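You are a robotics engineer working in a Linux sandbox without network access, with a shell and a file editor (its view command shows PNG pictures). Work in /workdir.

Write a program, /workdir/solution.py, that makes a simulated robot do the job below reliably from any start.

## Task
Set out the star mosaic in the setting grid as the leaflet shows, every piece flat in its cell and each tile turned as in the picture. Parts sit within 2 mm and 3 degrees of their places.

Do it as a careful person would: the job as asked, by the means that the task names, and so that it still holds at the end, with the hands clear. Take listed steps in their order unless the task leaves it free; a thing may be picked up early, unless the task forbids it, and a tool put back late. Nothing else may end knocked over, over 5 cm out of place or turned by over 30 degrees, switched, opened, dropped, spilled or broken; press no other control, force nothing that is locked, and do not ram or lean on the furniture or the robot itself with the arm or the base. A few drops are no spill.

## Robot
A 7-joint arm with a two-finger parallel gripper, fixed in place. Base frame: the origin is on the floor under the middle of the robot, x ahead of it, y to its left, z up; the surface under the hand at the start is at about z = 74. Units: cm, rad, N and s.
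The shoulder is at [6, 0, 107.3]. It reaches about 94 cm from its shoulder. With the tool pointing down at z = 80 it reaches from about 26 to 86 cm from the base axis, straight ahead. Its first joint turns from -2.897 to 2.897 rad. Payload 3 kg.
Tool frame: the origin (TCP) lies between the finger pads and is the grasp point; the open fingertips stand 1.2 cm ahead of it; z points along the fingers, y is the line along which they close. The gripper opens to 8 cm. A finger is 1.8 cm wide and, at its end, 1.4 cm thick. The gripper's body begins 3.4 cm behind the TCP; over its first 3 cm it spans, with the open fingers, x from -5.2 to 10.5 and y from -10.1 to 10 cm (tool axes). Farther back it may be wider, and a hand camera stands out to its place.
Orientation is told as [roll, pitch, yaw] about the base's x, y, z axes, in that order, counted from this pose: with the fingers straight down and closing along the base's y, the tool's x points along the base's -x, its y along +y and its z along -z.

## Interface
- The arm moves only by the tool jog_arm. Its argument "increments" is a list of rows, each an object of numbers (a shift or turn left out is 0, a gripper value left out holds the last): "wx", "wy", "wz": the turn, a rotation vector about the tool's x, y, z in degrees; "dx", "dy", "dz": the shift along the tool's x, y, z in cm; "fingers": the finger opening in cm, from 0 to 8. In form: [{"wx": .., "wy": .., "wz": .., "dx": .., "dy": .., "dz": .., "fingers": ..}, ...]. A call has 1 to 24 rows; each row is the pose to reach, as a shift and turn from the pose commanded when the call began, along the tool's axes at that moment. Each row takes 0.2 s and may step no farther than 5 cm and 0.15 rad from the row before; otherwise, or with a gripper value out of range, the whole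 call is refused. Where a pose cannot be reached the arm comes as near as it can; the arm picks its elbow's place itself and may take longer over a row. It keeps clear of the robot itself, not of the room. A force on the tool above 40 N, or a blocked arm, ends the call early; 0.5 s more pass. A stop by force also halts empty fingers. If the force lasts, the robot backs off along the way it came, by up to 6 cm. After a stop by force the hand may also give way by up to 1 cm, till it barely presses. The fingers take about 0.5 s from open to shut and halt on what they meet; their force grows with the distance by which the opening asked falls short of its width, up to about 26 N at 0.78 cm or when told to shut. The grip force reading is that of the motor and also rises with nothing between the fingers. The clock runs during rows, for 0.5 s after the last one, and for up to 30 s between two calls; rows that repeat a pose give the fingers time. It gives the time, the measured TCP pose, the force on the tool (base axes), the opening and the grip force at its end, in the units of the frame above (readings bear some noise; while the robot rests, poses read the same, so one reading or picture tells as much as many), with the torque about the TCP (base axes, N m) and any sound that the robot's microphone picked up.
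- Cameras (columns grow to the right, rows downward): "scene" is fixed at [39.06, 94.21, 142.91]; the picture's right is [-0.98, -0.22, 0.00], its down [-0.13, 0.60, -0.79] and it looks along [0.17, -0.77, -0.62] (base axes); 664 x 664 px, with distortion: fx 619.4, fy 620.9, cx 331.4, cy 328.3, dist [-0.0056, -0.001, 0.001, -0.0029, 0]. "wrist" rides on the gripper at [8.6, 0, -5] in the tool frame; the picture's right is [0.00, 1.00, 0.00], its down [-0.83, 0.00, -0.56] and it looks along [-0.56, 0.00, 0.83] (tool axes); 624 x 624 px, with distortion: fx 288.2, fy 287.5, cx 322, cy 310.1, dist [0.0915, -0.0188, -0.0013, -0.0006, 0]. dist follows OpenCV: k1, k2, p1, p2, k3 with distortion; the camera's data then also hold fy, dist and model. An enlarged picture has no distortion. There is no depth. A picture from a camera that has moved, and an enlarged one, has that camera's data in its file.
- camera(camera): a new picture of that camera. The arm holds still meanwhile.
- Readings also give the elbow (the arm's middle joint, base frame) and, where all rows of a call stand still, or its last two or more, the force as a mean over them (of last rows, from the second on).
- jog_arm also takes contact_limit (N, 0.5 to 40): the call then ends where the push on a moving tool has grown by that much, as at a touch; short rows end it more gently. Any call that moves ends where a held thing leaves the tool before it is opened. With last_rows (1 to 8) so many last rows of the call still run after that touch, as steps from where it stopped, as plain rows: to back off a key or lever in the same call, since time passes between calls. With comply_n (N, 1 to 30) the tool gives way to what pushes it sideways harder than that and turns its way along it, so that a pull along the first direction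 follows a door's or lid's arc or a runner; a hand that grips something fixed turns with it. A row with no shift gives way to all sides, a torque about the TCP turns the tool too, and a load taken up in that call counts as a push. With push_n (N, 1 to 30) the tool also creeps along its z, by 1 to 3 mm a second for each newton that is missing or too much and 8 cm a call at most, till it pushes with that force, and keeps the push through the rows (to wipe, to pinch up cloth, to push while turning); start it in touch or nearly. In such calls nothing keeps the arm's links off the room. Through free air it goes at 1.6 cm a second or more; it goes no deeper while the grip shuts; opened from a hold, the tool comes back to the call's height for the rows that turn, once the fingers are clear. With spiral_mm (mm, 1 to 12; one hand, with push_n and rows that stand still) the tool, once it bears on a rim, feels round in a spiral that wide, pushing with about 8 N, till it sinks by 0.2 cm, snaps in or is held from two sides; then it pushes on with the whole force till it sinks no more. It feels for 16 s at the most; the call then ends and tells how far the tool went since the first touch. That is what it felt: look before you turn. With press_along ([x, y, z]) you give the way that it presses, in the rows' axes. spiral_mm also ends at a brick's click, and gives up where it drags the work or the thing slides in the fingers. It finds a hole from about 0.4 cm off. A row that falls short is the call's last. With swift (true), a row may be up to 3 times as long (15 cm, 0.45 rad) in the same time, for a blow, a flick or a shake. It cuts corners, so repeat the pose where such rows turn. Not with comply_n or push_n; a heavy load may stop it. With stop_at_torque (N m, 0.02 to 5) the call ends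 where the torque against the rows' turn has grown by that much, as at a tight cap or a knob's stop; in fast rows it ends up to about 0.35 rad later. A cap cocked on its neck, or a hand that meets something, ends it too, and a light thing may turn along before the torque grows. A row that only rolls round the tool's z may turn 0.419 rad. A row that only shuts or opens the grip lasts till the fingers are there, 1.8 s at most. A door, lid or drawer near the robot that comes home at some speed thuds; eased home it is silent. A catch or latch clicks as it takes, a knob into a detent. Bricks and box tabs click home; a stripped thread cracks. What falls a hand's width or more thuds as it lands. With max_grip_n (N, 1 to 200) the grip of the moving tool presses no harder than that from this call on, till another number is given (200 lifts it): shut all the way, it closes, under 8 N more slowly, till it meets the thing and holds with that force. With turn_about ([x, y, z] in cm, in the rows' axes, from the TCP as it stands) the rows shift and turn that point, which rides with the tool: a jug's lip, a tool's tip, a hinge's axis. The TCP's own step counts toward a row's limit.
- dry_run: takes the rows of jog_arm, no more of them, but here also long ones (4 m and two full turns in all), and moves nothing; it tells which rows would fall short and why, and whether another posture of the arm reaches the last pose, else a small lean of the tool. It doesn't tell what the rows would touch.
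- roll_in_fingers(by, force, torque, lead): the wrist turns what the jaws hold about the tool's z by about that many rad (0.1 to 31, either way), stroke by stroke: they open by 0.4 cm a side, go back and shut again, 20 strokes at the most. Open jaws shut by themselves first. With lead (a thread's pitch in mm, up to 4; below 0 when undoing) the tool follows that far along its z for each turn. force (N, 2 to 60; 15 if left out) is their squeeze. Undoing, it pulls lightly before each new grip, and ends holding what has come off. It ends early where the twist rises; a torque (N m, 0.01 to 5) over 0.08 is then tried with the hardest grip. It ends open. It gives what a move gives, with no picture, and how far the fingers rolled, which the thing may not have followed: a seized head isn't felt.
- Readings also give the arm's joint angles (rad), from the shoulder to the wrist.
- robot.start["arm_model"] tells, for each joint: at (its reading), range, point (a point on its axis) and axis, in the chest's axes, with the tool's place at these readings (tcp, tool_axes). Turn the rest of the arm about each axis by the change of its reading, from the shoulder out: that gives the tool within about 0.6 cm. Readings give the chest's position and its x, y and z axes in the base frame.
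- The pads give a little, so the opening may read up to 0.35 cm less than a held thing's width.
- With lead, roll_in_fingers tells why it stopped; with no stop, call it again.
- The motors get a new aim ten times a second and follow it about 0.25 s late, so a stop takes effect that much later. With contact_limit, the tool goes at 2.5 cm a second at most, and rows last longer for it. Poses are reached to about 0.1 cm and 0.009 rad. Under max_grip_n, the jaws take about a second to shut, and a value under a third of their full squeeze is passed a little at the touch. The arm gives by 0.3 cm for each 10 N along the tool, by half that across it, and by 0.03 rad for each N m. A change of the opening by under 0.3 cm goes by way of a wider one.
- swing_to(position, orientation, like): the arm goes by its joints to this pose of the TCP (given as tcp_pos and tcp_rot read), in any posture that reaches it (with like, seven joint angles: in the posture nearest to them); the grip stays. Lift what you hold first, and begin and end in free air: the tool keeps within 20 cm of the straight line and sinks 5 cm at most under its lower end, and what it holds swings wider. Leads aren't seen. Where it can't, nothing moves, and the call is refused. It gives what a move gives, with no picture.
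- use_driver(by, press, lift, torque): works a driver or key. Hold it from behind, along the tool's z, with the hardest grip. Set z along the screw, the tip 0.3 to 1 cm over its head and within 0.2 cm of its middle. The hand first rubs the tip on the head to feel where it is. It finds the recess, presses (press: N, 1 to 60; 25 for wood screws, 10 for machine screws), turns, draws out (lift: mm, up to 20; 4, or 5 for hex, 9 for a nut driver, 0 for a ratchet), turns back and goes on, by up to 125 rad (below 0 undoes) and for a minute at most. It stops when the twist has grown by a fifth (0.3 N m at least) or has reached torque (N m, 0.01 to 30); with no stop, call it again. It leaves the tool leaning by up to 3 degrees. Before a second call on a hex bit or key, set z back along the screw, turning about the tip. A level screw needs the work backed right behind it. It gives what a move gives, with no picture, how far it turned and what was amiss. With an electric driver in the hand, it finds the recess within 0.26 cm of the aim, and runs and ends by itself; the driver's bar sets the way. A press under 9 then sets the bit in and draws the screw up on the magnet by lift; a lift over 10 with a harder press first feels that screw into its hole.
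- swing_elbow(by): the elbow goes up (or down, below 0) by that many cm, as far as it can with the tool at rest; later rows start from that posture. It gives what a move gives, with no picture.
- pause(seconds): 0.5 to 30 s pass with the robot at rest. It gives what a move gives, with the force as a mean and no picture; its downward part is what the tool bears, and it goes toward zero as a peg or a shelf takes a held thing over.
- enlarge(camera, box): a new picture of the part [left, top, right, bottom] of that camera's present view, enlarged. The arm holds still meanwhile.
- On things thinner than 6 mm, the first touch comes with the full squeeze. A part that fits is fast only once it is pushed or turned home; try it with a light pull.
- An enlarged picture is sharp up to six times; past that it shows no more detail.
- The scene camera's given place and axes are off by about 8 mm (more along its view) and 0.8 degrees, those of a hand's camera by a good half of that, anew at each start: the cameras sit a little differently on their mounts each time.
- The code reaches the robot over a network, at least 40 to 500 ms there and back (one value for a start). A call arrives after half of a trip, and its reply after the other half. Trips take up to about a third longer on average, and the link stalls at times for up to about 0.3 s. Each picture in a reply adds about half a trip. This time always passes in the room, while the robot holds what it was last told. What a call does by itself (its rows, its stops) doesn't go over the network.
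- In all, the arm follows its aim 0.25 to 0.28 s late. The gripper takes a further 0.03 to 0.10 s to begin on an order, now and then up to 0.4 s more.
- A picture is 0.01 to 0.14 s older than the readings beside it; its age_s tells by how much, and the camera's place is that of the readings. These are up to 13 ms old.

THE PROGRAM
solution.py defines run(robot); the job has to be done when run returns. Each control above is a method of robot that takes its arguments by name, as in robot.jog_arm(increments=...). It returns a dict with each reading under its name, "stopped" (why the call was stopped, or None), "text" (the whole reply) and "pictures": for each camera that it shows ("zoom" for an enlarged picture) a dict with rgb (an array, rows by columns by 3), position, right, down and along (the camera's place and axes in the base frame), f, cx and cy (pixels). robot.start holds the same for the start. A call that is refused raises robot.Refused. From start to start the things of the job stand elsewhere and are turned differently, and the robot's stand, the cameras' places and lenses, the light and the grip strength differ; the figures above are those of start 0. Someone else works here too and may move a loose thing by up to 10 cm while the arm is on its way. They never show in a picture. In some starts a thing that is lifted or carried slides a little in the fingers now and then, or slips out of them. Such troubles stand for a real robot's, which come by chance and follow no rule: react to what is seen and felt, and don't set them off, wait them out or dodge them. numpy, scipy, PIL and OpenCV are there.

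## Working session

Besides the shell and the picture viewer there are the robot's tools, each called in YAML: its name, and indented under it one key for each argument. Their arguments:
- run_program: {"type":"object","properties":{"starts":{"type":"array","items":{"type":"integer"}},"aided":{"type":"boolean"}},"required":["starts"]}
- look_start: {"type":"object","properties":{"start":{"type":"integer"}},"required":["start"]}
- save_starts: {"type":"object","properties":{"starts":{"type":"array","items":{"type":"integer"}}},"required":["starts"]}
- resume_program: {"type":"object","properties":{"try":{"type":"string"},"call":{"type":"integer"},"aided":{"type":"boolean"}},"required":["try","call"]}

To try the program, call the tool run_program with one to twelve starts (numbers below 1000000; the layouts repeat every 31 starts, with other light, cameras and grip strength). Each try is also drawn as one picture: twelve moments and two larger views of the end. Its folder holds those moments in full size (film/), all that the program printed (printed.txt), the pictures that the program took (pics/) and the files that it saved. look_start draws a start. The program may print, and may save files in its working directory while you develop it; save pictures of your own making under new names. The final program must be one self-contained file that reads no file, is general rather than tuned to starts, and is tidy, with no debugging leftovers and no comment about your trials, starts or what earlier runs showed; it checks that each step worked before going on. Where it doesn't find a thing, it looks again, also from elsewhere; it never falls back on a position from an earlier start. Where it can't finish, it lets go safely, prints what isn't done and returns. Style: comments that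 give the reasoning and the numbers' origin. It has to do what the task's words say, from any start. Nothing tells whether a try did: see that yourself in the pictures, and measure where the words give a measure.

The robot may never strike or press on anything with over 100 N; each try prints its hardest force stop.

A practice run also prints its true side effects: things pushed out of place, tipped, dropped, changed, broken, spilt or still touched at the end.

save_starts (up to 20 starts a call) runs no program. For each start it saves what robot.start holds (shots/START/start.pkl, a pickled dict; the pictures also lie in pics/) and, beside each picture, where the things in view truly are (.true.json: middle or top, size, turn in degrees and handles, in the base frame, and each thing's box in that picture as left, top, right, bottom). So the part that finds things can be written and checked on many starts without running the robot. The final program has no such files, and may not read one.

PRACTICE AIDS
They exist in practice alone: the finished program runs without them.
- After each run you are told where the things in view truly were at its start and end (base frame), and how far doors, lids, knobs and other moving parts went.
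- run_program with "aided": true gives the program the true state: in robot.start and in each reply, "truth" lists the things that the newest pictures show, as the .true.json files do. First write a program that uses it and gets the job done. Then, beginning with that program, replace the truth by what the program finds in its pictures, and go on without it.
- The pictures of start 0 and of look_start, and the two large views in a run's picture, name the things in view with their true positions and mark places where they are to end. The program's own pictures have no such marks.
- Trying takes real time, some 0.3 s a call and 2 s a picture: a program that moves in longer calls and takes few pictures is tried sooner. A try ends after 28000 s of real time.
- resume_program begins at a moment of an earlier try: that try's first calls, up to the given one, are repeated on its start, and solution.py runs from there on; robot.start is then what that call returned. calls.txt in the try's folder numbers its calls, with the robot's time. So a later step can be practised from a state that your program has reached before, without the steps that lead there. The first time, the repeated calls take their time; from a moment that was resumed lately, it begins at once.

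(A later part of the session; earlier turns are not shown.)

```bash
cd /workdir; cat dev/parts/1_base.py dev/parts/2_view.py
```

```text
"""Sets out the star mosaic in the setting grid, step by step as the leaflet shows.

The hand camera is first calibrated on the grid's four screws and the grid's height is
felt. Each piece is then looked at from close by, pinched by its top few millimetres (so
that the fingertips stay above the pieces already set), measured in the hand, lowered into
its cell, let go and checked in a picture. Pieces beyond the upright hand's reach are first
fetched with a leaning hand. Units are cm, rad and N; poses are 4 x 4 matrices.
"""
import itertools
from collections import namedtuple

import cv2
import numpy as np
from scipy import fft, ndimage
from scipy.optimize import least_squares
from scipy.spatial.transform import Rotation

# The pieces and the grid, measured in enlarged pictures and by touch. A piece's frame
# lies in the middle of its top face, the grid's frame in the middle of its cells' floor.
THICK = 1.0
ROUNDING = 0.12                   # the radius of a piece's edges
HALF = {"sun": (2.4, 2.4), "point": (2.4, 2.4), "diamond": (2.4, 2.4), "strip": (10.2, 0.9)}
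SAME_TURNS = {"sun": (0,), "point": (0,), "diamond": (0, 1, 2, 3), "strip": (0, 2)}
SUN_DISC, SUN_RING = 3.47, 3.87   # radii about the tile's (+, +) corner
DIAMOND = 1.07                    # half the red diamond's diagonal
PITCH = 5.2                       # from rib to rib
RIM = 11.5                        # from the grid's middle to its screws and strip channels
GRID_HALF = 13.1
PLATE = 0.8                       # the cells' floor above the table
RIB = 0.5                         # wedge-shaped, so a cell catches a piece 0.17 off
SCREW = 0.58                      # the screw heads above the cells' floor

# The leaflet: an A3 card that leans back by 30 degrees on a stand.
CARD_HEIGHT, CARD_LEAN = 26.5, np.radians(30)
BOX_DEPTH, BOX_HEIGHT = 11.0, 7.0   # the stock boxes' room, behind the card's foot
TABLE = 74.0                        # as the robot's description gives it; felt exactly later

# The hand (tool axes): the fingers from the robot's description, the rest from pictures.
TIP = 1.2                         # fingertips ahead of the TCP
FINGER_WIDE, FINGER_THICK = 1.8, 1.4
HAND_BOXES = (((-2.2, 2.2), (-10.3, 10.3), (-9.5, -3.4)),     # the fingers' rail
              ((-5.3, 3.2), (-3.0, 3.0), (-10.0, -5.0)),      # its middle
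              ((3.2, 10.5), (-2.5, 2.5), (-9.0, -4.0)),       # camera
              ((-7.5, 4.5), (-7.5, 7.5), (-15.0, -11.0)))     # wrist
DOWN = np.diag([-1.0, 1.0, -1.0, 1.0])                        # the tool at zero angles


class Setback(Exception):
    """A step that didn't work and may be tried anew."""


class Trouble(Exception):
    """Something that keeps the job from going on."""


# ---------------------------------------------------------------- geometry

def pose(at=(0, 0, 0), turn=(0, 0, 0)):
    """The pose with this position and rotation vector."""
    matrix = np.eye(4)
    matrix[:3, :3] = Rotation.from_rotvec(turn).as_matrix()
    matrix[:3, 3] = at
    return matrix


def flat(at, yaw=0.0):
    return pose(at, (0, 0, yaw))


def raised(matrix, height):
    return pose((0, 0, height)) @ matrix


def inverse(matrix):
    return np.linalg.inv(matrix)


def place_points(matrix, points):
    return np.asarray(points, float) @ matrix[:3, :3].T + matrix[:3, 3]


def turn_of(matrix):
    return Rotation.from_matrix(matrix[:3, :3]).as_rotvec()


def yaw_of(matrix):
    return np.arctan2(matrix[1, 0] - matrix[0, 1], matrix[0, 0] + matrix[1, 1])


def tilt_of(matrix):
    return np.arccos(min(1.0, abs(matrix[2, 2])))


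def wrap(angle):
    return (angle + np.pi) % (2 * np.pi) - np.pi


def apart(a, b):
    """The level distance between two poses."""
    return np.hypot(*(a[:2, 3] - b[:2, 3]))


def part_way(start, end, share):
    rest = inverse(start) @ end
    return start @ pose(share * rest[:3, 3], share * turn_of(rest))


def box_points(spans, step=np.inf):
    """Points that fill a box, no farther apart than step (its corners by default)."""
    axes = [np.linspace(a, b, max(2, int(np.ceil((b - a) / step)) + 1)) for a, b in spans]
    return np.stack(np.meshgrid(*axes, indexing="ij"), -1).reshape(-1, 3)


def ramp(value, zero, one):
    return np.clip((value - zero) / (one - zero), 0, 1)


class Piece:
    """A tile or strip. The (+, +) corner is a sun's middle and a point's blue corner."""

    def __init__(self, kind, where, score=0.0):
        self.kind, self.pose, self.score = kind, where, score
        self.failures = 0     # grasps and looks that came to nothing
        self.missed = False   # whether the last good look failed to show it

    def points(self, step=np.inf):
        a, b = HALF[self.kind]
        return place_points(self.pose, box_points(((-a, a), (-b, b), (-THICK, 0)), step))

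    def top_at(self, points, margin):
        """The height of the top face at these points, or -inf beside it."""
        normal, middle = self.pose[:3, 2], self.pose[:3, 3]
        level = points[..., :2] - middle[:2]
        rise = -(level @ normal[:2]) / normal[2]
        local = level @ self.pose[:2, :2] + rise[..., None] * self.pose[2, :2]
        over = np.all(np.abs(local) < np.add(HALF[self.kind], margin), -1)
        return np.where(over, middle[2] + rise, -np.inf)


Slot = namedtuple("Slot", "name kind pose")


def mosaic(grid):
    """The places of the pieces, in the order of the leaflet's steps.

    Each step is one piece, repeated in quarter turns about the middle. The suns meet in
    the middle; each point has its blue corner at a corner of the block of suns.
    """
    inner, outer = PITCH / 2, 1.5 * PITCH
    steps = ((2, "sun", inner, inner, 2), (3, "point", outer, inner, 1),
             (4, "point", outer, -inner, 2), (5, "diamond", outer, outer, 0),
             (6, "strip", RIM, 0, 1))
    return [Slot(f"step {step}, {kind} {n + 1}", kind,
                 grid @ flat((0, 0, 0), n * np.pi / 2) @ flat((x, y, THICK), turn * np.pi / 2))
            for step, kind, x, y, turn in steps for n in range(4)]


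def misfit(found, wanted, kind):
    """How far a piece is from a pose: level shift, turn, and its corners' worst height."""
    offset = inverse(wanted) @ found
    turn = min(abs(wrap(yaw_of(offset) - n * np.pi / 2)) for n in SAME_TURNS[kind])
    rise = abs(offset[2, 3]) + np.abs(offset[2, :2]) @ HALF[kind]
    return np.hypot(*offset[:2, 3]), turn, rise


# ---------------------------------------------------------------- pictures

def camera_pose(picture):
    axes = np.array([picture[name] for name in ("right", "down", "along")], float).T
    return pose(picture["position"], Rotation.from_matrix(axes).as_rotvec())


# The hand camera as the robot's description states it, in tool axes.
STATED_MOUNT = pose((8.6, 0, -5.12), Rotation.from_euler("xyz", (-34.2, 0, 90), True).as_rotvec())


class View:
    """A picture, the pose it was taken from, and which of its pixels show the table."""

    def __init__(self, picture, gap=None):
        self.raw, self.gap, self.stated = picture["rgb"], gap, camera_pose(picture)
        self.tool = self.stated @ inverse(STATED_MOUNT)
        self.focal = np.array([picture["f"], picture.get("fy", picture["f"])], float)
        self.centre = np.array([picture["cx"], picture["cy"]]) - 0.5   # from pixel edges to middles
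        self.dist = picture.get("dist", np.zeros(5))
        self.correct(np.eye(4), 1.0)

    def correct(self, mount, balance):
        """Applies the camera's error on its mount and a colour balance."""
        self.camera, self.rgb = self.stated @ mount, (self.raw * balance).astype(np.float32)
        self.clear = np.zeros(self.raw.shape[:2], np.uint8)
        self.clear[2:-2, 2:-2] = 1
        if self.gap is not None:
            self.hide_hand(self.gap)

    def project(self, points, camera=None):
        """The pixels of points; those far outside the field of view go to -1000."""
        local = place_points(inverse(self.camera if camera is None else camera), points)
        depth = np.maximum(local[..., 2], 1e-3)
        x, y = local[..., 0] / depth, local[..., 1] / depth
        r2 = x * x + y * y
        k1, k2, p1, p2, k3 = self.dist
        radial = 1 + r2 * (k1 + r2 * (k2 + r2 * k3))
        bent = np.stack([x * radial + 2 * p1 * x * y + p2 * (r2 + 2 * x * x),
                         y * radial + p1 * (r2 + 2 * y * y) + 2 * p2 * x * y], -1)
        return np.where(r2[..., None] < 3.5, bent * self.focal + self.centre, -1000.0)

    def hide(self, points):
        """Marks the pixels that the convex hull of these points covers."""
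        pixels = self.project(points)
        pixels = pixels[pixels[:, 0] != -1000.0]
        if len(pixels) > 2:
            cv2.fillConvexPoly(self.clear, cv2.convexHull(np.int32(pixels)), 0)

    def hide_hand(self, gap):
        for side in (-1, 1):
            pad = ((-1.0, 1.0), (gap / 2 + 0.03, gap / 2 + 1.55), (-1.0, TIP + 0.1))
            root = ((-1.3, 1.3), (gap / 2 + 0.2, gap / 2 + 3.0), (-3.6, -2.2))
            neck = ((-1.1, 1.1), (gap / 2 + 0.1, gap / 2 + 1.8), (-1.0, -0.6))
            for boxes in ((pad,), (neck, root)):
                corners = np.vstack([box_points(box) for box in boxes]) * (1, side, 1)
                self.hide(place_points(self.tool, corners))
        self.hide(place_points(self.tool, box_points(((-3, 2.2), (-10, 10), (-7, -3.3)), 1.0)))

    def sample(self, pixels, image=None):
        """The colours at a 2-D array of pixels, and whether each is in clear view."""
        pixels = pixels.astype(np.float32)
        colours = cv2.remap(self.rgb if image is None else image, pixels, None, cv2.INTER_LINEAR)
        return colours, cv2.remap(self.clear, pixels, None, cv2.INTER_NEAREST) > 0


class Map:
    """A view as seen from straight above: the plane of a frame, to scale.

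    Rows run along the frame's x and columns along its y.
    """

    def __init__(self, view, frame, half, scale):
        self.frame, self.scale = frame, scale
        self.middle = np.round(np.multiply(half, scale) * np.ones(2)).astype(int)
        index = np.stack(np.indices(2 * self.middle + 1), -1)
        self.points = self.point(index)
        # Smoothing first keeps fine grain from folding into the coarser map.
        distance = np.linalg.norm(view.camera[:3, 3] - frame[:3, 3])
        blur = 0.35 * view.focal[0] / distance / scale
        image = cv2.GaussianBlur(view.rgb, (0, 0), blur) if blur > 0.5 else view.rgb
        self.rgb, self.seen = view.sample(view.project(self.points), image)
        self.light = self.rgb.mean(-1) + 2
        red, green, blue = np.moveaxis(self.rgb + 2, -1, 0)
        self.warm, self.red = (red - blue) / (red + blue), (red - green) / (red + green)

    def point(self, index):
        level = (np.asarray(index) - self.middle) / self.scale
        return level @ self.frame[:3, :2].T + self.frame[:3, 3]

    def stencil(self, radius, yaw):
        """The x and y of a template's pixels, in a frame turned by yaw against the map's."""
        count = int(np.ceil(radius * self.scale))
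        u, v = (np.indices((2 * count + 1,) * 2) - count) / self.scale
        return u * np.cos(yaw) + v * np.sin(yaw), v * np.cos(yaw) - u * np.sin(yaw)


def correlator(image, radius):
    """A function that slides a centred template (up to this radius) over the image."""
    shape = [fft.next_fast_len(size + 2 * radius + 1, True) for size in image.shape]
    spectrum = fft.rfft2(image.astype(np.float32), shape)

    def correlate(template):
        start = template.shape[0] // 2
        product = spectrum * fft.rfft2(template[::-1, ::-1].astype(np.float32), shape)
        whole = fft.irfft2(product, shape)
        return whole[start:start + image.shape[0], start:start + image.shape[1]]
    return correlate


def unit_sum(weights):
    return weights / weights.sum()


# ---------------------------------------------------------------- the grid and the leaflet

def find_grid(view, frame, half, yaws):
    """The likeliest pose of the empty grid in a frame's plane, and its score (0 to 1).

    It is told by its colour (a grey square on wood) and by its dark lines together.
    """
    top = Map(view, frame, half, 4.0)
    shade = np.log(top.light)
    lines = cv2.morphologyEx(shade, cv2.MORPH_BLACKHAT, np.ones((5, 5), np.uint8))
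    inside = ndimage.binary_erosion(top.seen, iterations=2)
    radius = 23.0
    lines_at = correlator(ramp(lines, 0.02, 0.2) * inside, int(radius * top.scale))
    # Under any colour cast the wood is warmer than the grid by about 0.35.
    grey = (0.2 - np.clip(top.warm, -0.15, 0.5)) / 0.35
    grey_at = correlator(grey * top.seen, int(radius * top.scale))
    best = (-1.0, frame)
    for yaw in yaws:
        x, y = top.stencil(radius, yaw)
        out = np.maximum(abs(x), abs(y))
        off_rib = np.minimum(*(abs((v + PITCH / 2) % PITCH - PITCH / 2) for v in (x, y)))
        field = out < 2 * PITCH + 0.5
        ribs = unit_sum(field * ramp(off_rib, 0.45, 0.1)) - unit_sum(field * (off_rib > 0.8))
        square = unit_sum(out < GRID_HALF) - unit_sum(abs(out - GRID_HALF - 1.5) < 1.2)
        score = np.sqrt(np.clip(lines_at(ribs), 0, 1) * np.clip(grey_at(square), 0, 1))
        index = np.unravel_index(score.argmax(), score.shape)
        if score[index] > best[0]:
            best = (score[index], flat(top.point(index), yaw_of(frame) + yaw))
    return best


def screw_points(grid):
    return place_points(grid, [(x, y, SCREW) for x in (-RIM, RIM) for y in (-RIM, RIM)])


def find_screw(view, point, radius):
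    """The pixel of the dark socket in a screw's head near this point, or None."""
    top = Map(view, flat(point), radius + 0.7, 50.0)
    if not top.seen.all():
        return None
    shade, blob = np.log(top.light), 0
    for size in (0.13 * top.scale, 0.2 * top.scale):
        xx, yy, xy = (ndimage.gaussian_filter(shade, size, order) * size ** 2
                      for order in ((2, 0), (0, 2), (1, 1)))
        blob = blob + np.maximum(xx * yy - xy ** 2, 0) * (xx > 0)
    blob[np.linalg.norm(top.points - point, axis=-1) > radius] = 0
    index = np.unravel_index(blob.argmax(), blob.shape)
    if blob[index] < 3e-4:
        return None
    return view.project(top.point(ndimage.center_of_mass(np.maximum(blob - 0.8 * blob[index], 0))))


def sight_screws(views, grids, radius):
    """The screws that each view shows within radius of where its grid has them."""
    return [(v, s, pixel) for v, (view, grid) in enumerate(zip(views, grids))
            for s, point in enumerate(screw_points(grid))
            if (pixel := find_screw(view, point, radius)) is not None]


def calibrate(views, sights, grid, floor=None):
    """The hand camera's true place on its mount and the grid's pose, from sights of the screws.

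    A sight is (view number, screw number, pixel). Upright views cannot tell the camera's
    height on the hand from the grid's height: a felt floor settles that. Also returns
    each sight's error in pixels.
    """
    def unpack(x):
        return pose(x[:3], x[3:6]), grid @ flat(x[6:9], x[9])

    def pixel_errors(x):
        mount, found = unpack(x)
        screws = screw_points(found)
        return np.array([views[v].project(screws[s], views[v].stated @ mount) - pixel
                         for v, s, pixel in sights]).reshape(-1, 2)

    def residuals(x):
        # A sight is good to 0.2 px, the mount as stated to 0.6 cm and 0.012 rad.
        height = 0.0 if floor is None else (grid[2, 3] + x[8] - floor) / 0.005
        return np.r_[(pixel_errors(x) * trust[:, None]).ravel() / 0.2,
                     x[:6] / np.repeat((0.6, 0.012), 3), height]

    x, trust = np.zeros(10), np.ones(len(sights))
    for outlier in (4.0, 2.0, 1.0, 0.5, 0.5, 0.5):
        x = least_squares(residuals, x, x_scale="jac").x
        errors = np.linalg.norm(pixel_errors(x), axis=1)
        trust = 1 / (1 + (errors / outlier) ** 2)
    return (*unpack(x), errors)


def find_card(view, table):
    """The middle of the leaflet's foot (x pointing behind it) and half its width, or None.

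    table is the grid's frame at the table's height; the card stands beyond the grid.
    """
    top = Map(view, table @ pose((GRID_HALF + 9, 0, 0)), (8.5, 36), 6.0)
    white = top.seen & (abs(top.warm) < 0.16) & (top.light > 1.15 * np.median(top.light[:8]))
    # Tiles are narrower than 8 cm, so only the card's blank lower margin holds such a line.
    white = cv2.morphologyEx(white.astype(np.uint8), cv2.MORPH_OPEN,
                             np.ones((2, int(8 * top.scale) | 1), np.uint8))
    columns = np.flatnonzero(white.any(0))
    if len(columns) < 30 * top.scale:
        return None
    rows = white[:, columns].argmax(0).astype(float)
    middle = abs(columns - np.median(columns)) < 15 * top.scale
    line = least_squares(lambda k: k[0] * columns[middle] + k[1] - rows[middle],
                         (0.0, np.median(rows)), loss="cauchy").x
    foot = columns[abs(np.polyval(line, columns) - rows) < 0.7 * top.scale]
    ends = top.point([(np.polyval(line, c), c) for c in (foot.min(), foot.max())])
    along = ends[1] - ends[0]
    if not 36 < np.linalg.norm(along) < 50:
        return None
    return flat(ends.mean(0), np.arctan2(-along[0], along[1])), np.linalg.norm(along) / 2
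```

```bash
cd /workdir; cat dev/parts/3_pieces.py dev/parts/4_arm.py
```

```text
# ---------------------------------------------------------------- the pieces

# Colours as they come out once the picture is balanced on the grid's grey.
GREY = 130.0
BLUE, ORANGE, CREAM, RED = np.array([(40, 62, 125), (181, 130, 35), (205, 192, 172), (154, 69, 43)])
ANY = np.zeros(3)

# How freely a fit may shift and turn a piece, along and about the piece's own axes.
LYING = np.array([1, 1, 1e-4, 1e-5, 1e-5, 0.3])
FREE = np.array([1, 1, 1, 0.2, 0.2, 0.3])


def colour_classes(top):
    """How much each pixel of a map looks like each glaze, from 0 to 1.

    Balanced, warm is 0.3 on wood, 0 on the grid, 0.1 on cream, 0.7 on orange and -0.5 on
    blue; red is 0.15 on wood and 0.37 on red. Cream is 2.2 times as light as wood, the
    grid 1.4 times and a strip 0.4 times. The limits leave room for shadow and glare.
    """
    wood = top.seen & (abs(top.warm - 0.3) < 0.08) & (top.red < 0.2)
    grey = top.seen & (abs(top.warm) < 0.04)
    levels = np.r_[top.light[wood], top.light[grey] / 1.4]
    light = top.light / (np.median(levels) if len(levels) else GREY / 1.4)
    neutral = ramp(top.warm, 0.22, 0.15) * ramp(top.warm, -0.2, -0.1)
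    tinted = np.maximum(ramp(top.warm, 0.015, 0.055), ramp(light, 1.7, 2.0))
    classes = {"blue": ramp(top.warm, -0.06, -0.22),
               "orange": ramp(top.warm, 0.38, 0.5) * ramp(top.red, 0.3, 0.25) * ramp(light, 0.5, 0.8),
               "red": ramp(top.red, 0.18, 0.26),
               "cream": neutral * tinted * ramp(light, 0.9, 1.25),
               "black": neutral * (0.45 + 0.55 * ramp(light, 0.95, 0.65))}
    return {name: share * top.seen for name, share in classes.items()}


def pattern(kind, x, y):
    """Where a piece shows which glaze, and a band just round it."""
    a, b = HALF[kind]
    out = np.maximum(abs(x) - a, abs(y) - b)
    face = ramp(out, 0.0, -0.25)
    if kind == "sun":
        radius = np.hypot(x - a, y - b)
        parts = {"orange": radius < SUN_DISC - 0.1, "blue": radius > SUN_RING + 0.1}
    elif kind == "point":
        parts = {"blue": x + y > 0.15, "cream": x + y < -0.15}
    elif kind == "diamond":
        parts = {"red": abs(x) + abs(y) < DIAMOND - 0.15, "cream": abs(x) + abs(y) > DIAMOND + 0.2}
    else:
        parts = {"black": True}
    # A strip's side is as black as its top, so the band keeps farther off.
    near = 0.6 if kind == "strip" else 0.15
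    band = (out > near) & (out < near + 0.6)
    return {name: face * part for name, part in parts.items()}, band


def spot_pieces(view, frame, half, kinds=tuple(HALF)):
    """Pieces whose top lies near a frame's plane, by their patterns; good to about 0.3 cm."""
    top = Map(view, frame, half, 4.0)
    radius = int(13 * top.scale)
    shares = {name: correlator(share, radius) for name, share in colour_classes(top).items()}
    found = []
    for kind in kinds:
        period = 2 * np.pi / len(SAME_TURNS[kind])
        step = np.radians(2.5 if kind == "strip" else 7.5)
        best, best_yaw = np.zeros(top.seen.shape), np.zeros(top.seen.shape)
        for yaw in np.arange(0, period, step):
            parts, band = pattern(kind, *top.stencil(np.hypot(*HALF[kind]) + 1.6, yaw))
            score = 1.0
            for name, part in parts.items():
                weight = 0.9 if kind == "strip" else 0.35
                score = score * np.clip(shares[name](unit_sum(part) - weight * unit_sum(band)), 0, 1)
            score = score ** (1 / len(parts))
            best_yaw[score > best] = yaw
            best = np.maximum(best, score)
        peaks = (best == ndimage.maximum_filter(best, 9)) & (best > 0.4)
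        found += [Piece(kind, flat(top.point(index), yaw_of(frame) + best_yaw[tuple(index)]),
                        best[tuple(index)]) for index in np.argwhere(peaks)]
    return distinct(found)


def overlap(a, b):
    """Whether two finds claim the same room."""
    return any(np.isfinite(one.top_at(other.pose[:3, 3], 0.6)) for one, other in ((a, b), (b, a)))


def same_piece(a, b, within):
    shift, turn, _ = misfit(a.pose, b.pose, a.kind)
    return a.kind == b.kind and shift < within and turn < 0.15


def distinct(pieces):
    """The pieces, best first, without those that overlap a better one."""
    kept = []
    for piece in sorted(pieces, key=lambda piece: -piece.score):
        if not any(overlap(piece, other) for other in kept):
            kept.append(piece)
    return kept


def edges(kind, eye):
    """Points on the edges that an eye sees, all in the piece's frame.

    Returns the points, their tangents, the change of colour towards the tangent's left
    (zero where any will do) and the number of the edge each lies on.
    """
    a, b = HALF[kind]
    lines = []

    def line(start, end, z, change):
        start, end = np.r_[start, z], np.r_[end, z]
        length = np.linalg.norm(end - start)
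        count = int(np.clip(length / 0.25, 8, 36))
        share = np.linspace(0.25 / length, 1 - 0.25 / length, count)[:, None]
        lines.append((start + share * (end - start), np.tile((end - start) / length, (count, 1)), change))

    corners = np.array([(a, b), (-a, b), (-a, -b), (a, -b)])
    for start, end in zip(corners, np.roll(corners, -1, 0)):
        middle = (start + end) / 2
        outward = middle / np.linalg.norm(middle)
        slant = np.arctan2((eye[:2] - middle) @ outward, abs(eye[2]))
        # The line of sight grazes a rounded edge inside the sharp corner. Where a strip's
        # side faces the eye it is as black as the top, and the outline runs along its foot.
        inset = ROUNDING * (1 + (abs(np.sin(slant)) - 1) / np.cos(slant)) * outward
        if slant < 0 or kind == "strip":
            line(start - inset, end - inset, 0 if slant < 0 else -THICK, ANY)
        else:
            line(start, end, 0, ANY)
    if kind == "point":
        line((-a, b), (a, -b), 0, BLUE - CREAM)
    elif kind == "diamond":
        tips = DIAMOND * np.array([(1, 0), (0, 1), (-1, 0), (0, -1)])
        for start, end in zip(tips, np.roll(tips, -1, 0)):
            line(start, end, 0, RED - CREAM)
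    elif kind == "sun":
        angle = np.linspace(np.pi + 0.1, 1.5 * np.pi - 0.1, 18)
        ray = np.c_[np.cos(angle), np.sin(angle), 0 * angle]
        for radius, change in ((SUN_DISC, ORANGE - CREAM), (SUN_RING, CREAM - BLUE)):
            lines.append(((*HALF[kind], 0) + radius * ray, np.cross((0, 0, 1), ray), change))
    counts = [len(points) for points, _, _ in lines]
    return (np.vstack([points for points, _, _ in lines]), np.vstack([way for _, way, _ in lines]),
            np.repeat([change for _, _, change in lines], counts, 0),
            np.repeat(np.arange(len(lines)), counts))


Trace = namedtuple("Trace", "points normals pixels strength scale line inner")


def trace_edges(view, kind, where, window):
    """Where the picture shows a piece's edges, searched within window cm across each."""
    points, tangents, changes, line = edges(kind, (inverse(where) @ view.camera)[:3, 3])
    world = place_points(where, points)
    pixels = view.project(world)
    along = view.project(place_points(where, points + 0.08 * tangents)) - pixels
    # Pictures run clockwise, so the tangent's left on the top face is (dy, -dx) there.
    normals = along[:, ::-1] * (1, -1) / (np.linalg.norm(along, axis=1, keepdims=True) + 1e-9)
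    aside = view.project(place_points(where, points + 0.08 * np.cross((0, 0, 1), tangents))) - pixels
    scale = np.maximum(np.sum(aside * normals, 1) / 0.08,
                       0.7 * view.focal[0] / np.linalg.norm(world - view.camera[:3, 3], axis=1))
    scale = np.minimum(scale, 80.0)
    reach = np.maximum(window * scale, 2.0)
    step = max(0.5, reach.max() / 24)
    count = int(np.ceil((reach.max() + 3) / step))
    offsets = np.arange(-count, count + 1) * step
    across = pixels[:, None] + offsets[:, None] * normals[:, None]
    samples = [view.sample(across + shift * along[:, None]) for shift in (-1.5, -0.5, 0.5, 1.5)]
    colours = np.mean([colour for colour, _ in samples], 0)
    seen = np.all([clear for _, clear in samples], 0)
    blur = max(1.0, 0.012 * np.median(scale), step)
    slope = ndimage.gaussian_filter1d(colours, blur / step, 1, order=1) * 2.5 * blur / step
    slope /= ndimage.gaussian_filter1d(colours.mean(-1), 2 * blur / step, 1)[..., None] + 30
    size = np.linalg.norm(changes, axis=1)
    strength = np.where(size[:, None] > 0, np.einsum("ijk,ik->ij", slope, changes / (size[:, None] + 1e-9)),
                        np.linalg.norm(slope, axis=-1))
    strength *= ndimage.minimum_filter1d(seen, 2 * int(2 / step + 0.5) + 1, 1)
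    peak = np.zeros(strength.shape, bool)
    peak[:, 1:-1] = (strength[:, 1:-1] > strength[:, :-2]) & (strength[:, 1:-1] >= strength[:, 2:])
    closeness = np.clip(1 - 0.7 * (offsets / reach[:, None]) ** 2, 0, 1) * (abs(offsets) <= reach[:, None])
    merit = np.sqrt(np.maximum(strength, 0)) * closeness * peak
    at = np.clip(merit.argmax(1), 1, 2 * count - 1)
    rows = np.arange(len(at))
    before, here, after = (strength[rows, at + shift] for shift in (-1, 0, 1))
    between = np.clip(0.5 * (before - after) / np.minimum(before - 2 * here + after, -1e-9), -0.5, 0.5)
    pixels = pixels + (offsets[at] + between * step)[:, None] * normals
    keep = np.all(seen | (abs(offsets) > 3), 1)
    return Trace(*(values[keep] for values in
                   (points, normals, pixels, here * (merit[rows, at] > 0), scale, line, size > 0)))


def fit_piece(view, kind, start, spread, windows=(0.5, 0.3, 0.15, 0.1)):
    """Fits a piece's edges to a picture. Its score is the share of them that were met."""
    def errors(x):
        return np.sum((view.project(place_points(moved(x), trace.points)) - trace.pixels) * trace.normals, 1)

    def moved(x):
        return start @ pose(x[:3], x[3:])

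    x = np.zeros(6)
    for window in windows:
        trace = trace_edges(view, kind, moved(x), window)
        if len(trace.points) < 30:
            return Piece(kind, start, 0.0)
        # Steps under 6 % of the brightness are grain. An edge is good to 0.035 cm or 0.7 px.
        trust = ramp(trace.strength, 0.06, 0.25)
        noise = np.maximum(0.035 * trace.scale, 0.7)
        for _ in range(3):
            error = errors(x)
            slopes = np.stack([(errors(x + 1e-4 * unit) - error) / 1e-4 for unit in np.eye(6)], 1)
            stray = error / np.maximum(noise, 0.3 * window * trace.scale)
            weight = trust / noise ** 2 / (1 + stray ** 2) ** 2
            normal = slopes.T @ (weight[:, None] * slopes) + np.diag(spread ** -2.0)
            x -= np.linalg.solve(normal, slopes.T @ (weight * error) + x / spread ** 2)
    met = ramp(trace.strength, 0.05, 0.1) * ramp(abs(errors(x)) / noise, 2.0, 1.0)
    # Each edge counts alike, or a strip's short ends would have no say. The glaze's edges
    # count as much as the outline: they alone tell a tile's kind and turn.
    shares = []
    for inner in {False, kind != "strip"}:
        lines = np.unique(trace.line[trace.inner == inner])
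        shares.append(np.mean([met[trace.line == n].mean() for n in lines]) if len(lines) else 0.0)
    return Piece(kind, moved(x), np.prod(shares) ** (1 / len(shares)))


def looks_black(view, where):
    """Whether a strip lies here rather than grey grid, whose channels have like edges."""
    top = Map(view, where, np.subtract(HALF["strip"], 0.3), 4.0)
    return top.seen.any() and np.percentile(top.light[top.seen], 40) < 0.5 * GREY


# ---------------------------------------------------------------- the arm

# The last joint lets the upright hand turn this far from the arm's own direction.
YAW_RANGE = (-1.8, 3.4)


def tool_pose(reply):
    return pose(reply["tcp_pos"], Rotation.from_euler("xyz", reply["tcp_rot"]).as_rotvec()) @ DOWN


def upright(at, yaw):
    return flat(at, yaw) @ DOWN


class Arm:
    """Moves the tool between poses in the base frame.

    Rows count from the commanded pose, which no reading gives, so it is kept in aim.
    """

    def __init__(self, robot):
        self.robot = robot
        self.read(robot.start)
        self.aim = self.tool
        self.shoulder = np.add(robot.start["chest position"], robot.start["arm_model"]["point"][1])

    def read(self, reply):
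        self.tool, self.gap = tool_pose(reply), reply["finger_gap"]
        self.joints = np.array(reply["joint angles"])

    def bearing(self, where):
        return np.arctan2(*(where[:2, 3] - self.shoulder[:2])[::-1])

    def wrist_turn(self, tool):
        """The tool's yaw from the arm's direction, counted so that it never crosses the stop."""
        middle = np.mean(YAW_RANGE)
        return middle + wrap(yaw_of(tool @ DOWN) - self.bearing(tool) - middle)

    def spare_reach(self, tool):
        """How much farther the arm could stretch, from the lengths in its model.

        The sixth joint lies 20.7 behind the TCP and 8.8 to the side, at most 71.4 from
        the shoulder.
        """
        way = tool[:3, 3] - self.shoulder
        along = way @ tool[:3, 2]
        return 71.4 - np.hypot(along - 20.7, np.sqrt(way @ way - along ** 2) - 8.8)

    def reaches(self, tool):
        return self.spare_reach(tool) > 0.3 and YAW_RANGE[0] < self.wrist_turn(tool) < YAW_RANGE[1]

    def glide(self, start, end, step, turn=0.14, eased=True):
        """The poses of a straight move in steps up to these; yaw and lean change apart."""
        def parts(tool):
            yaw = self.bearing(tool) + self.wrist_turn(tool)
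            return np.r_[tool[:3, 3], turn_of(tool @ DOWN @ flat((0, 0, 0), -yaw)), yaw]

        first, change = parts(start), parts(end) - parts(start)
        steps = max(np.linalg.norm(change[:3]) / step,
                    (np.linalg.norm(change[3:6]) + abs(change[6])) / turn, 0.1)
        # The eased move is 1.5 times as fast as its mean at its fastest.
        shares = np.linspace(0, 1, int(np.ceil(steps * (1.5 if eased else 1))) + 1)[1:]
        if eased:
            shares = shares ** 2 * (3 - 2 * shares)
        return [pose(x[:3], x[3:6]) @ upright((0, 0, 0), x[6]) for x in first + shares[:, None] * change]

    def rows(self, poses):
        offsets = inverse(self.aim) @ np.array(poses)
        return [dict(zip(("dx", "dy", "dz", "wx", "wy", "wz"),
                         np.r_[offset[:3, 3], np.degrees(turn_of(offset))].tolist())) for offset in offsets]

    def can_pass(self, stations):
        """Whether the robot itself finds the way through these poses within reach."""
        for turn in (0.5, 0.8, 1.2, 2.0):
            poses = [p for start, end in zip([self.aim] + stations, stations)
                     for p in self.glide(start, end, 30 * turn, turn, eased=False)]
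            if len(poses) <= 24:
                break
        try:
            return "would fall short" not in self.robot.dry_run(increments=self.rows(poses))
        except self.robot.Refused:
            return False

    def follow(self, poses, fingers=None, limit=None):
        """Runs through poses; with a limit, only till a touch. Returns whether it touched."""
        for first in range(0, len(poses), 24):
            part = poses[first:first + 24]
            rows = self.rows(part)
            if fingers is not None:
                rows[0]["fingers"] = float(np.clip(fingers, 0, 8))
            try:
                reply = self.robot.jog_arm(increments=rows, **({"contact_limit": limit} if limit else {}))
            except self.robot.Refused as refusal:
                raise Setback(f"a move was refused: {refusal}")
            self.read(reply)
            stopped = reply["stopped"]
            if stopped and "row's line" in stopped:
                way = part[-1][:3, 3] - self.aim[:3, 3]
                share = (self.tool[:3, 3] - self.aim[:3, 3]) @ way / (way @ way + 1e-9)
                self.aim = part_way(self.aim, part[-1], np.clip(share, -0.5, 1.5))
                return True
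            if stopped or "out of reach" in reply["text"]:
                self.aim = self.tool
                raise Setback(stopped or "a pose was out of reach")
            self.aim = part[-1]
        return False

    def move(self, target, step=2.0, fingers=None):
        self.follow(self.glide(self.aim, target, step), fingers)

    def feel(self, target, limit=3.0):
        """Creeps to a pose, or till it touches; 0.1 a row keeps the overshoot to a few newtons."""
        return self.follow(self.glide(self.aim, target, 0.1, eased=False), limit=limit)

    def set_fingers(self, gap):
        self.follow([self.aim] * 2, gap)

    def take_bearings(self):
        """Draws aim towards the reading, in free air. Every stop leaves it a little unsure.

        Friction alone holds the tool up to 0.3 off its aim, so less is only partly believed.
        """
        far = np.linalg.norm((self.tool - self.aim)[:3, 3]) > 0.35
        self.aim = part_way(self.aim, self.tool, 0.9 if far else 0.25)

    def is_twisted(self):
        """Whether the elbow has gone far to a side, or the forearm has rolled over."""
        return abs(self.joints[2]) > 1.0 or abs(self.joints[4]) > 1.5

    def unwind(self, target):
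        """Swings the empty hand to an upright pose, in the arm's plain elbow-up posture."""
        like = (self.bearing(target), 0.2, 0.0, 2.1, 0.0, 0.8, -self.wrist_turn(target))
        try:
            self.read(self.robot.swing_to(position=target[:3, 3].tolist(), like=list(map(float, like)),
                                          orientation=[0.0, 0.0, float(yaw_of(target @ DOWN))]))
        except self.robot.Refused as refusal:
            raise Setback(f"a swing was refused: {refusal}")
        self.aim = self.tool
```

```bash
cd /workdir; cat dev/parts/5_bench.py dev/parts/6_plan.py
```

```text
# ---------------------------------------------------------------- what is known of the table

BODY = np.vstack([box_points(box, 2.0) for box in HAND_BOXES])


def fingertips(gap):
    tip = box_points(((-FINGER_WIDE / 2, FINGER_WIDE / 2), (gap / 2, gap / 2 + FINGER_THICK), (TIP, TIP)), 0.5)
    return np.unique(np.vstack([tip, tip * (1, -1, 1)]), axis=0)


def slid_to(where, eye, height):
    """A pose moved along an eye's line of sight to another height."""
    sight = where[:3, 3] - eye[:3, 3]
    return pose(sight * (height - where[2, 3]) / sight[2]) @ where


class Bench:
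    """The grid, the leaflet, the loose pieces and those already set."""

    def __init__(self, grid, card, card_half):
        self.grid, self.card, self.card_half = grid, card, card_half
        self.table = grid[2, 3] - PLATE
        self.loose, self.seated = [], {}

    def card_points(self):
        slope = box_points(((0, 0), (-self.card_half, self.card_half), (0, CARD_HEIGHT)), 2.0)
        slope[:, 0] = slope[:, 2] * np.tan(CARD_LEAN)
        return place_points(self.card, slope)

    def mark_spots(self):
        """Notes where pieces may be put down: the box round those found is surely table."""
        places = place_points(inverse(self.grid), [self.grid[:3, 3]] +
                              [piece.pose[:3, 3] for piece in self.loose if piece.score > 0.6])
        spans = (*zip(places.min(0)[:2], places.max(0)[:2]), (THICK - PLATE,) * 2)
        self.spots = place_points(self.grid, np.unique(box_points(spans, 1.5), axis=0))

    def over_grid(self, points, margin):
        return np.abs(place_points(inverse(self.grid), points)[..., :2]).max(-1) < GRID_HALF + margin

    def surface(self, points, margin, skip=None):
        """The height of whatever lies under these points, or within margin of them."""
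        height = np.where(self.over_grid(points, margin), self.grid[2, 3] + RIB, self.table)
        for piece in [*self.loose, *self.seated.values()]:
            if piece is not skip:
                height = np.maximum(height, piece.top_at(points, margin))
        behind, along, _ = np.moveaxis(place_points(inverse(self.card), points), -1, 0)
        card = np.clip(behind / np.tan(CARD_LEAN), 0, CARD_HEIGHT) * (abs(along) < self.card_half + 1.2)
        return np.maximum(height, self.table + np.maximum(card, BOX_HEIGHT * (behind > BOX_DEPTH)))

    def room(self, tools, points, margin, skip=None):
        """How high points of the tool stay above everything, at each of these poses."""
        world = np.array([place_points(tool, points) for tool in tools])
        return np.min(world[..., 2] - self.surface(world, margin, skip), -1)

    def is_propped(self, piece):
        """Whether a piece could rest like this, on the grid or on another piece."""
        points = piece.points(1.0)
        others = [other.top_at(points, 0.3) for other in self.loose if apart(other.pose, piece.pose) > 1]
        return (tilt_of(piece.pose) < 0.5 and 1.25 < piece.pose[2, 3] - self.table < 3.5
                and points[:, 2].min() > self.table - 0.3
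                and (self.over_grid(points, 0.2).any() or np.isfinite(others).any()))

    def measure(self, view, rough):
        """The exact pose of a find. A piece lies flat on the table unless something props it."""
        kind, level = rough.kind, flat(rough.pose[:3, 3], yaw_of(rough.pose))
        lying = Piece(kind, slid_to(level, view.camera, self.table + THICK))
        if not self.over_grid(lying.points(2.0), -0.5).any():
            lying = fit_piece(view, kind, lying.pose, LYING)
            if lying.score > 0.75:
                return lying
        starts = [rough.pose] + [slid_to(level, view.camera, self.table + height)
                                 for height in (1.5, 2.0, 2.4, 2.8)]
        fits = [fit_piece(view, kind, start, FREE) for start in starts]
        propped = [fit for fit in fits if fit.score > max(0.6, lying.score + 0.15) and self.is_propped(fit)
                   and (kind != "strip" or looks_black(view, fit.pose))]
        return max(propped, key=lambda fit: fit.score, default=lying)

    def scan(self, view, centre, half, on_grid=False):
        """Brings the loose pieces round a point up to date with a view. Returns those seen."""
        frame = flat((*centre[:2], self.table + THICK), yaw_of(self.grid))

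        def in_view(piece, steepness):
            top = piece.points(1.2)
            top = top[top[:, 2] >= np.median(top[:, 2])]
            sight = view.camera[:3, 3] - piece.pose[:3, 3]
            return (np.all(np.abs((inverse(frame) @ piece.pose)[:2, 3]) < np.subtract(half, 2))
                    and sight[2] > steepness * np.linalg.norm(sight)
                    and view.sample(view.project(top)[None])[1].mean() > 0.85)

        finds = [piece for piece in spot_pieces(view, frame, half) if not self.over_grid(piece.pose[:3, 3], 0)]
        if on_grid:
            finds += spot_pieces(view, raised(self.grid, RIB + THICK), GRID_HALF + 6)
        # Glare may hide a known piece's colours, but hardly its edges.
        known = [piece for piece in self.loose if in_view(piece, 0.55)]
        finds = [find for find in finds if in_view(find, 0.4) and not self.is_seated(find, 0.6)
                 and not any(same_piece(find, piece, 0.4) for piece in known)]
        fits = [self.measure(view, piece) for piece in known + finds]
        fits = distinct([fit for fit in fits if fit.score > 0.5 and not self.is_seated(fit, 0.4)])
        for fit in fits:
            fit.failures = max([old.failures for old in self.loose
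                                if old.kind == fit.kind and overlap(old, fit)], default=0)
        # A piece that two views in a row fail to show is gone.
        others = [old for old in self.loose if not (old in known and old.missed)
                  and not any(overlap(old, fit) for fit in fits)]
        for piece in set(others) & set(known):
            piece.missed = True
        self.loose = fits + others
        return fits

    def is_seated(self, piece, within):
        return any(same_piece(piece, other, within) for other in self.seated.values())


# ---------------------------------------------------------------- choosing grasps

# A piece goes from the tool pose grasp, fingers open to gap, to the pose goal: its slot
# if the plan is direct, else a spot on the table.
Plan = namedtuple("Plan", "piece grasp gap goal direct")

HOVER = 5.5   # from this high a whole strip and a tile's neighbours are in view
PINCH = 0.38  # the grip's depth for setting: less than the 0.5 by which pieces top the ribs


def width_of(piece):
    return 2 * HALF[piece.kind][1]


def grasp_pose(piece, quarter, offset, depth, lean=0.0):
    """The tool across a piece, its fingertips' lowest edge depth below the top.

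    The hand camera is on the side of negative offsets; a positive lean lifts it.
    """
    tip = (offset, 0, FINGER_WIDE / 2 * abs(np.sin(lean)) - depth)
    return piece.pose @ flat((0, 0, 0), quarter * np.pi / 2) @ pose(tip, (0, lean, 0)) @ DOWN @ pose((0, 0, -TIP))


def tool_at_goal(plan):
    return plan.goal @ inverse(plan.piece.pose) @ plan.grasp


class Planner:
    """Finds grasps that the arm reaches and that leave room for fingers and hand."""

    def __init__(self, arm, bench):
        self.arm, self.bench = arm, bench

    def hand_cost(self, tool, skip=None):
        """None where the hand can't be; more than 0 where its body comes near something."""
        room = self.bench.room([tool], BODY, 0.3, skip)[0]
        return None if room < 0 or not self.arm.reaches(tool) else max(0.0, 2 - room)

    def opening(self, piece, grasp):
        """The roomiest opening with which the fingers get down beside a piece, and its cost."""
        for play, margin, cost in ((1.2, 0.3, 0), (0.8, 0.15, 2), (0.5, 0.05, 6)):
            gap = width_of(piece) + play
            if self.bench.room([grasp], fingertips(gap), margin, piece)[0] > 0.04:
                return gap, cost
        return None, None

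    def grasps(self, piece, offsets, depths, leans):
        """All workable grasps of these kinds, as (cost, grasp, gap)."""
        quarters = (0, 2) if piece.kind == "strip" else range(4)
        for quarter, offset, depth, lean in itertools.product(quarters, offsets, depths, leans):
            grasp = grasp_pose(piece, quarter, offset, depth, lean)
            cost = self.hand_cost(grasp)
            if cost is not None and self.arm.reaches(raised(grasp, HOVER)):
                gap, tight = self.opening(piece, grasp)
                if gap:
                    # After each failure another side of the piece is favoured.
                    cost += tight + piece.failures * (3 + 2 * ((quarter + piece.failures) % 2))
                    yield cost, grasp, gap, (offset, depth, lean)

    def way_cost(self, start, end):
        return 0.03 * apart(start, end) + 0.5 * abs(self.arm.wrist_turn(start) - self.arm.wrist_turn(end))

    def direct(self, pieces, slot):
        """The best plan that takes one of these pieces straight to a slot, or None."""
        plans = []
        for piece in pieces:
            # Gripped 1 cm off its middle, a strip has both ends in the camera's view.
            offsets = (-1.0,) if piece.kind == "strip" else (0.0,)
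            for cost, grasp, gap, _ in self.grasps(piece, offsets, (PINCH,), (0.0,)):
                for turn in SAME_TURNS[slot.kind]:
                    plan = Plan(piece, grasp, gap, slot.pose @ flat((0, 0, 0), turn * np.pi / 2), True)
                    tool = tool_at_goal(plan)
                    near = self.hand_cost(tool, piece)
                    if near is not None:
                        # With no neighbour under the fingers the piece goes right down.
                        held_up = self.bench.room([tool], fingertips(width_of(piece)), 0, piece)[0] < 0
                        plans.append((cost + near + 1.5 * held_up + self.way_cost(grasp, tool)
                                      + 2 * self.way_cost(self.arm.aim, grasp), plan))
        return min(plans, key=lambda entry: entry[0], default=(0, None))[1]

    def free_spots(self, piece, yaw):
        """Poses on the bare table where a piece has finger room all round."""
        bench = self.bench
        a, b = HALF[piece.kind]
        patch = place_points(flat((0, 0, 0), yaw), box_points(((-a, a), (-b, b), (0, 0)), 2.0))
        covered = bench.surface(bench.spots[:, None] + patch, 2.6, piece) > bench.table
        return [flat(spot, yaw) for spot in bench.spots[~covered.any(1)]]

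    def relay(self, pieces):
        """The best plan that takes one of these pieces to a handier spot, or None."""
        grasps = []
        for piece in pieces:
            reach = HALF[piece.kind][0] - 1.0
            offsets = np.linspace(-reach, reach, 9 if piece.kind == "strip" else 5)
            leans = (0.0, -0.12, -0.24, 0.15, 0.3, 0.4, 0.5, 0.6)
            for cost, grasp, gap, (offset, depth, lean) in self.grasps(piece, offsets, (0.8, 0.4), leans):
                cost += (2 * abs(offset) / reach + 6 * abs(lean) - 10 * depth
                         + 2 * self.way_cost(self.arm.aim, grasp))
                grasps.append((cost, piece, grasp, gap))
        for _, piece, grasp, gap in sorted(grasps, key=lambda entry: entry[0])[:12]:
            if self.arm.can_pass([raised(grasp, HOVER), grasp]):
                for goal in self.goals(piece, grasp):
                    plan = Plan(piece, grasp, gap, goal, False)
                    tool = tool_at_goal(plan)
                    if self.arm.can_pass([raised(grasp, HOVER), grasp, raised(tool, 3), tool]):
                        return plan
        return None

    def goals(self, piece, grasp):
        """The best few spots to put down a piece that is held like this."""
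        held, goals = inverse(piece.pose) @ grasp, []
        for turn in (0.0, -0.4, 0.4, -0.8, 0.8, -1.57, 1.57):
            for goal in self.free_spots(piece, yaw_of(piece.pose) + turn):
                tool = goal @ held
                spare = self.arm.spare_reach(upright(raised(goal, 1)[:3, 3], 0))
                if spare > 2 and self.arm.reaches(tool) and apart(goal, piece.pose) > 3:
                    # A hand that leans outwards straightens the wrist as the arm draws in.
                    goals.append((self.way_cost(grasp, tool) + abs(turn) + 0.3 * tilt_of(tool) * spare, goal))
        ranked = (goal for _, goal in sorted(goals, key=lambda entry: entry[0])
                  if self.hand_cost(goal @ held, piece) is not None)
        return itertools.islice(ranked, 0, 12, 4)

    def route(self, end, points, step):
        """Poses to end that keep points of the tool clear, drawing back or up if need be."""
        start, routes = self.arm.aim, []
        needed = min(0.8, *self.bench.room([start, end], points, 0.5)) - 0.05
        for back, up in ((0, 0), (0, 1.2), (3, 0), (7, 0), (7, 2), (12, 2), (12, 6), (18, 12)):
            shift = pose(-back * self.bench.grid[:3, 0] + (0, 0, up))
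            stations = [start, shift @ start, shift @ end, end] if back or up else [start, end]
            poses = [p for a, b in zip(stations, stations[1:]) for p in self.arm.glide(a, b, step)]
            room = self.bench.room(poses, points, 0.5).min()
            if room >= needed:
                return poses
            routes.append((room, poses))
        return max(routes, key=lambda entry: entry[0])[1]
```

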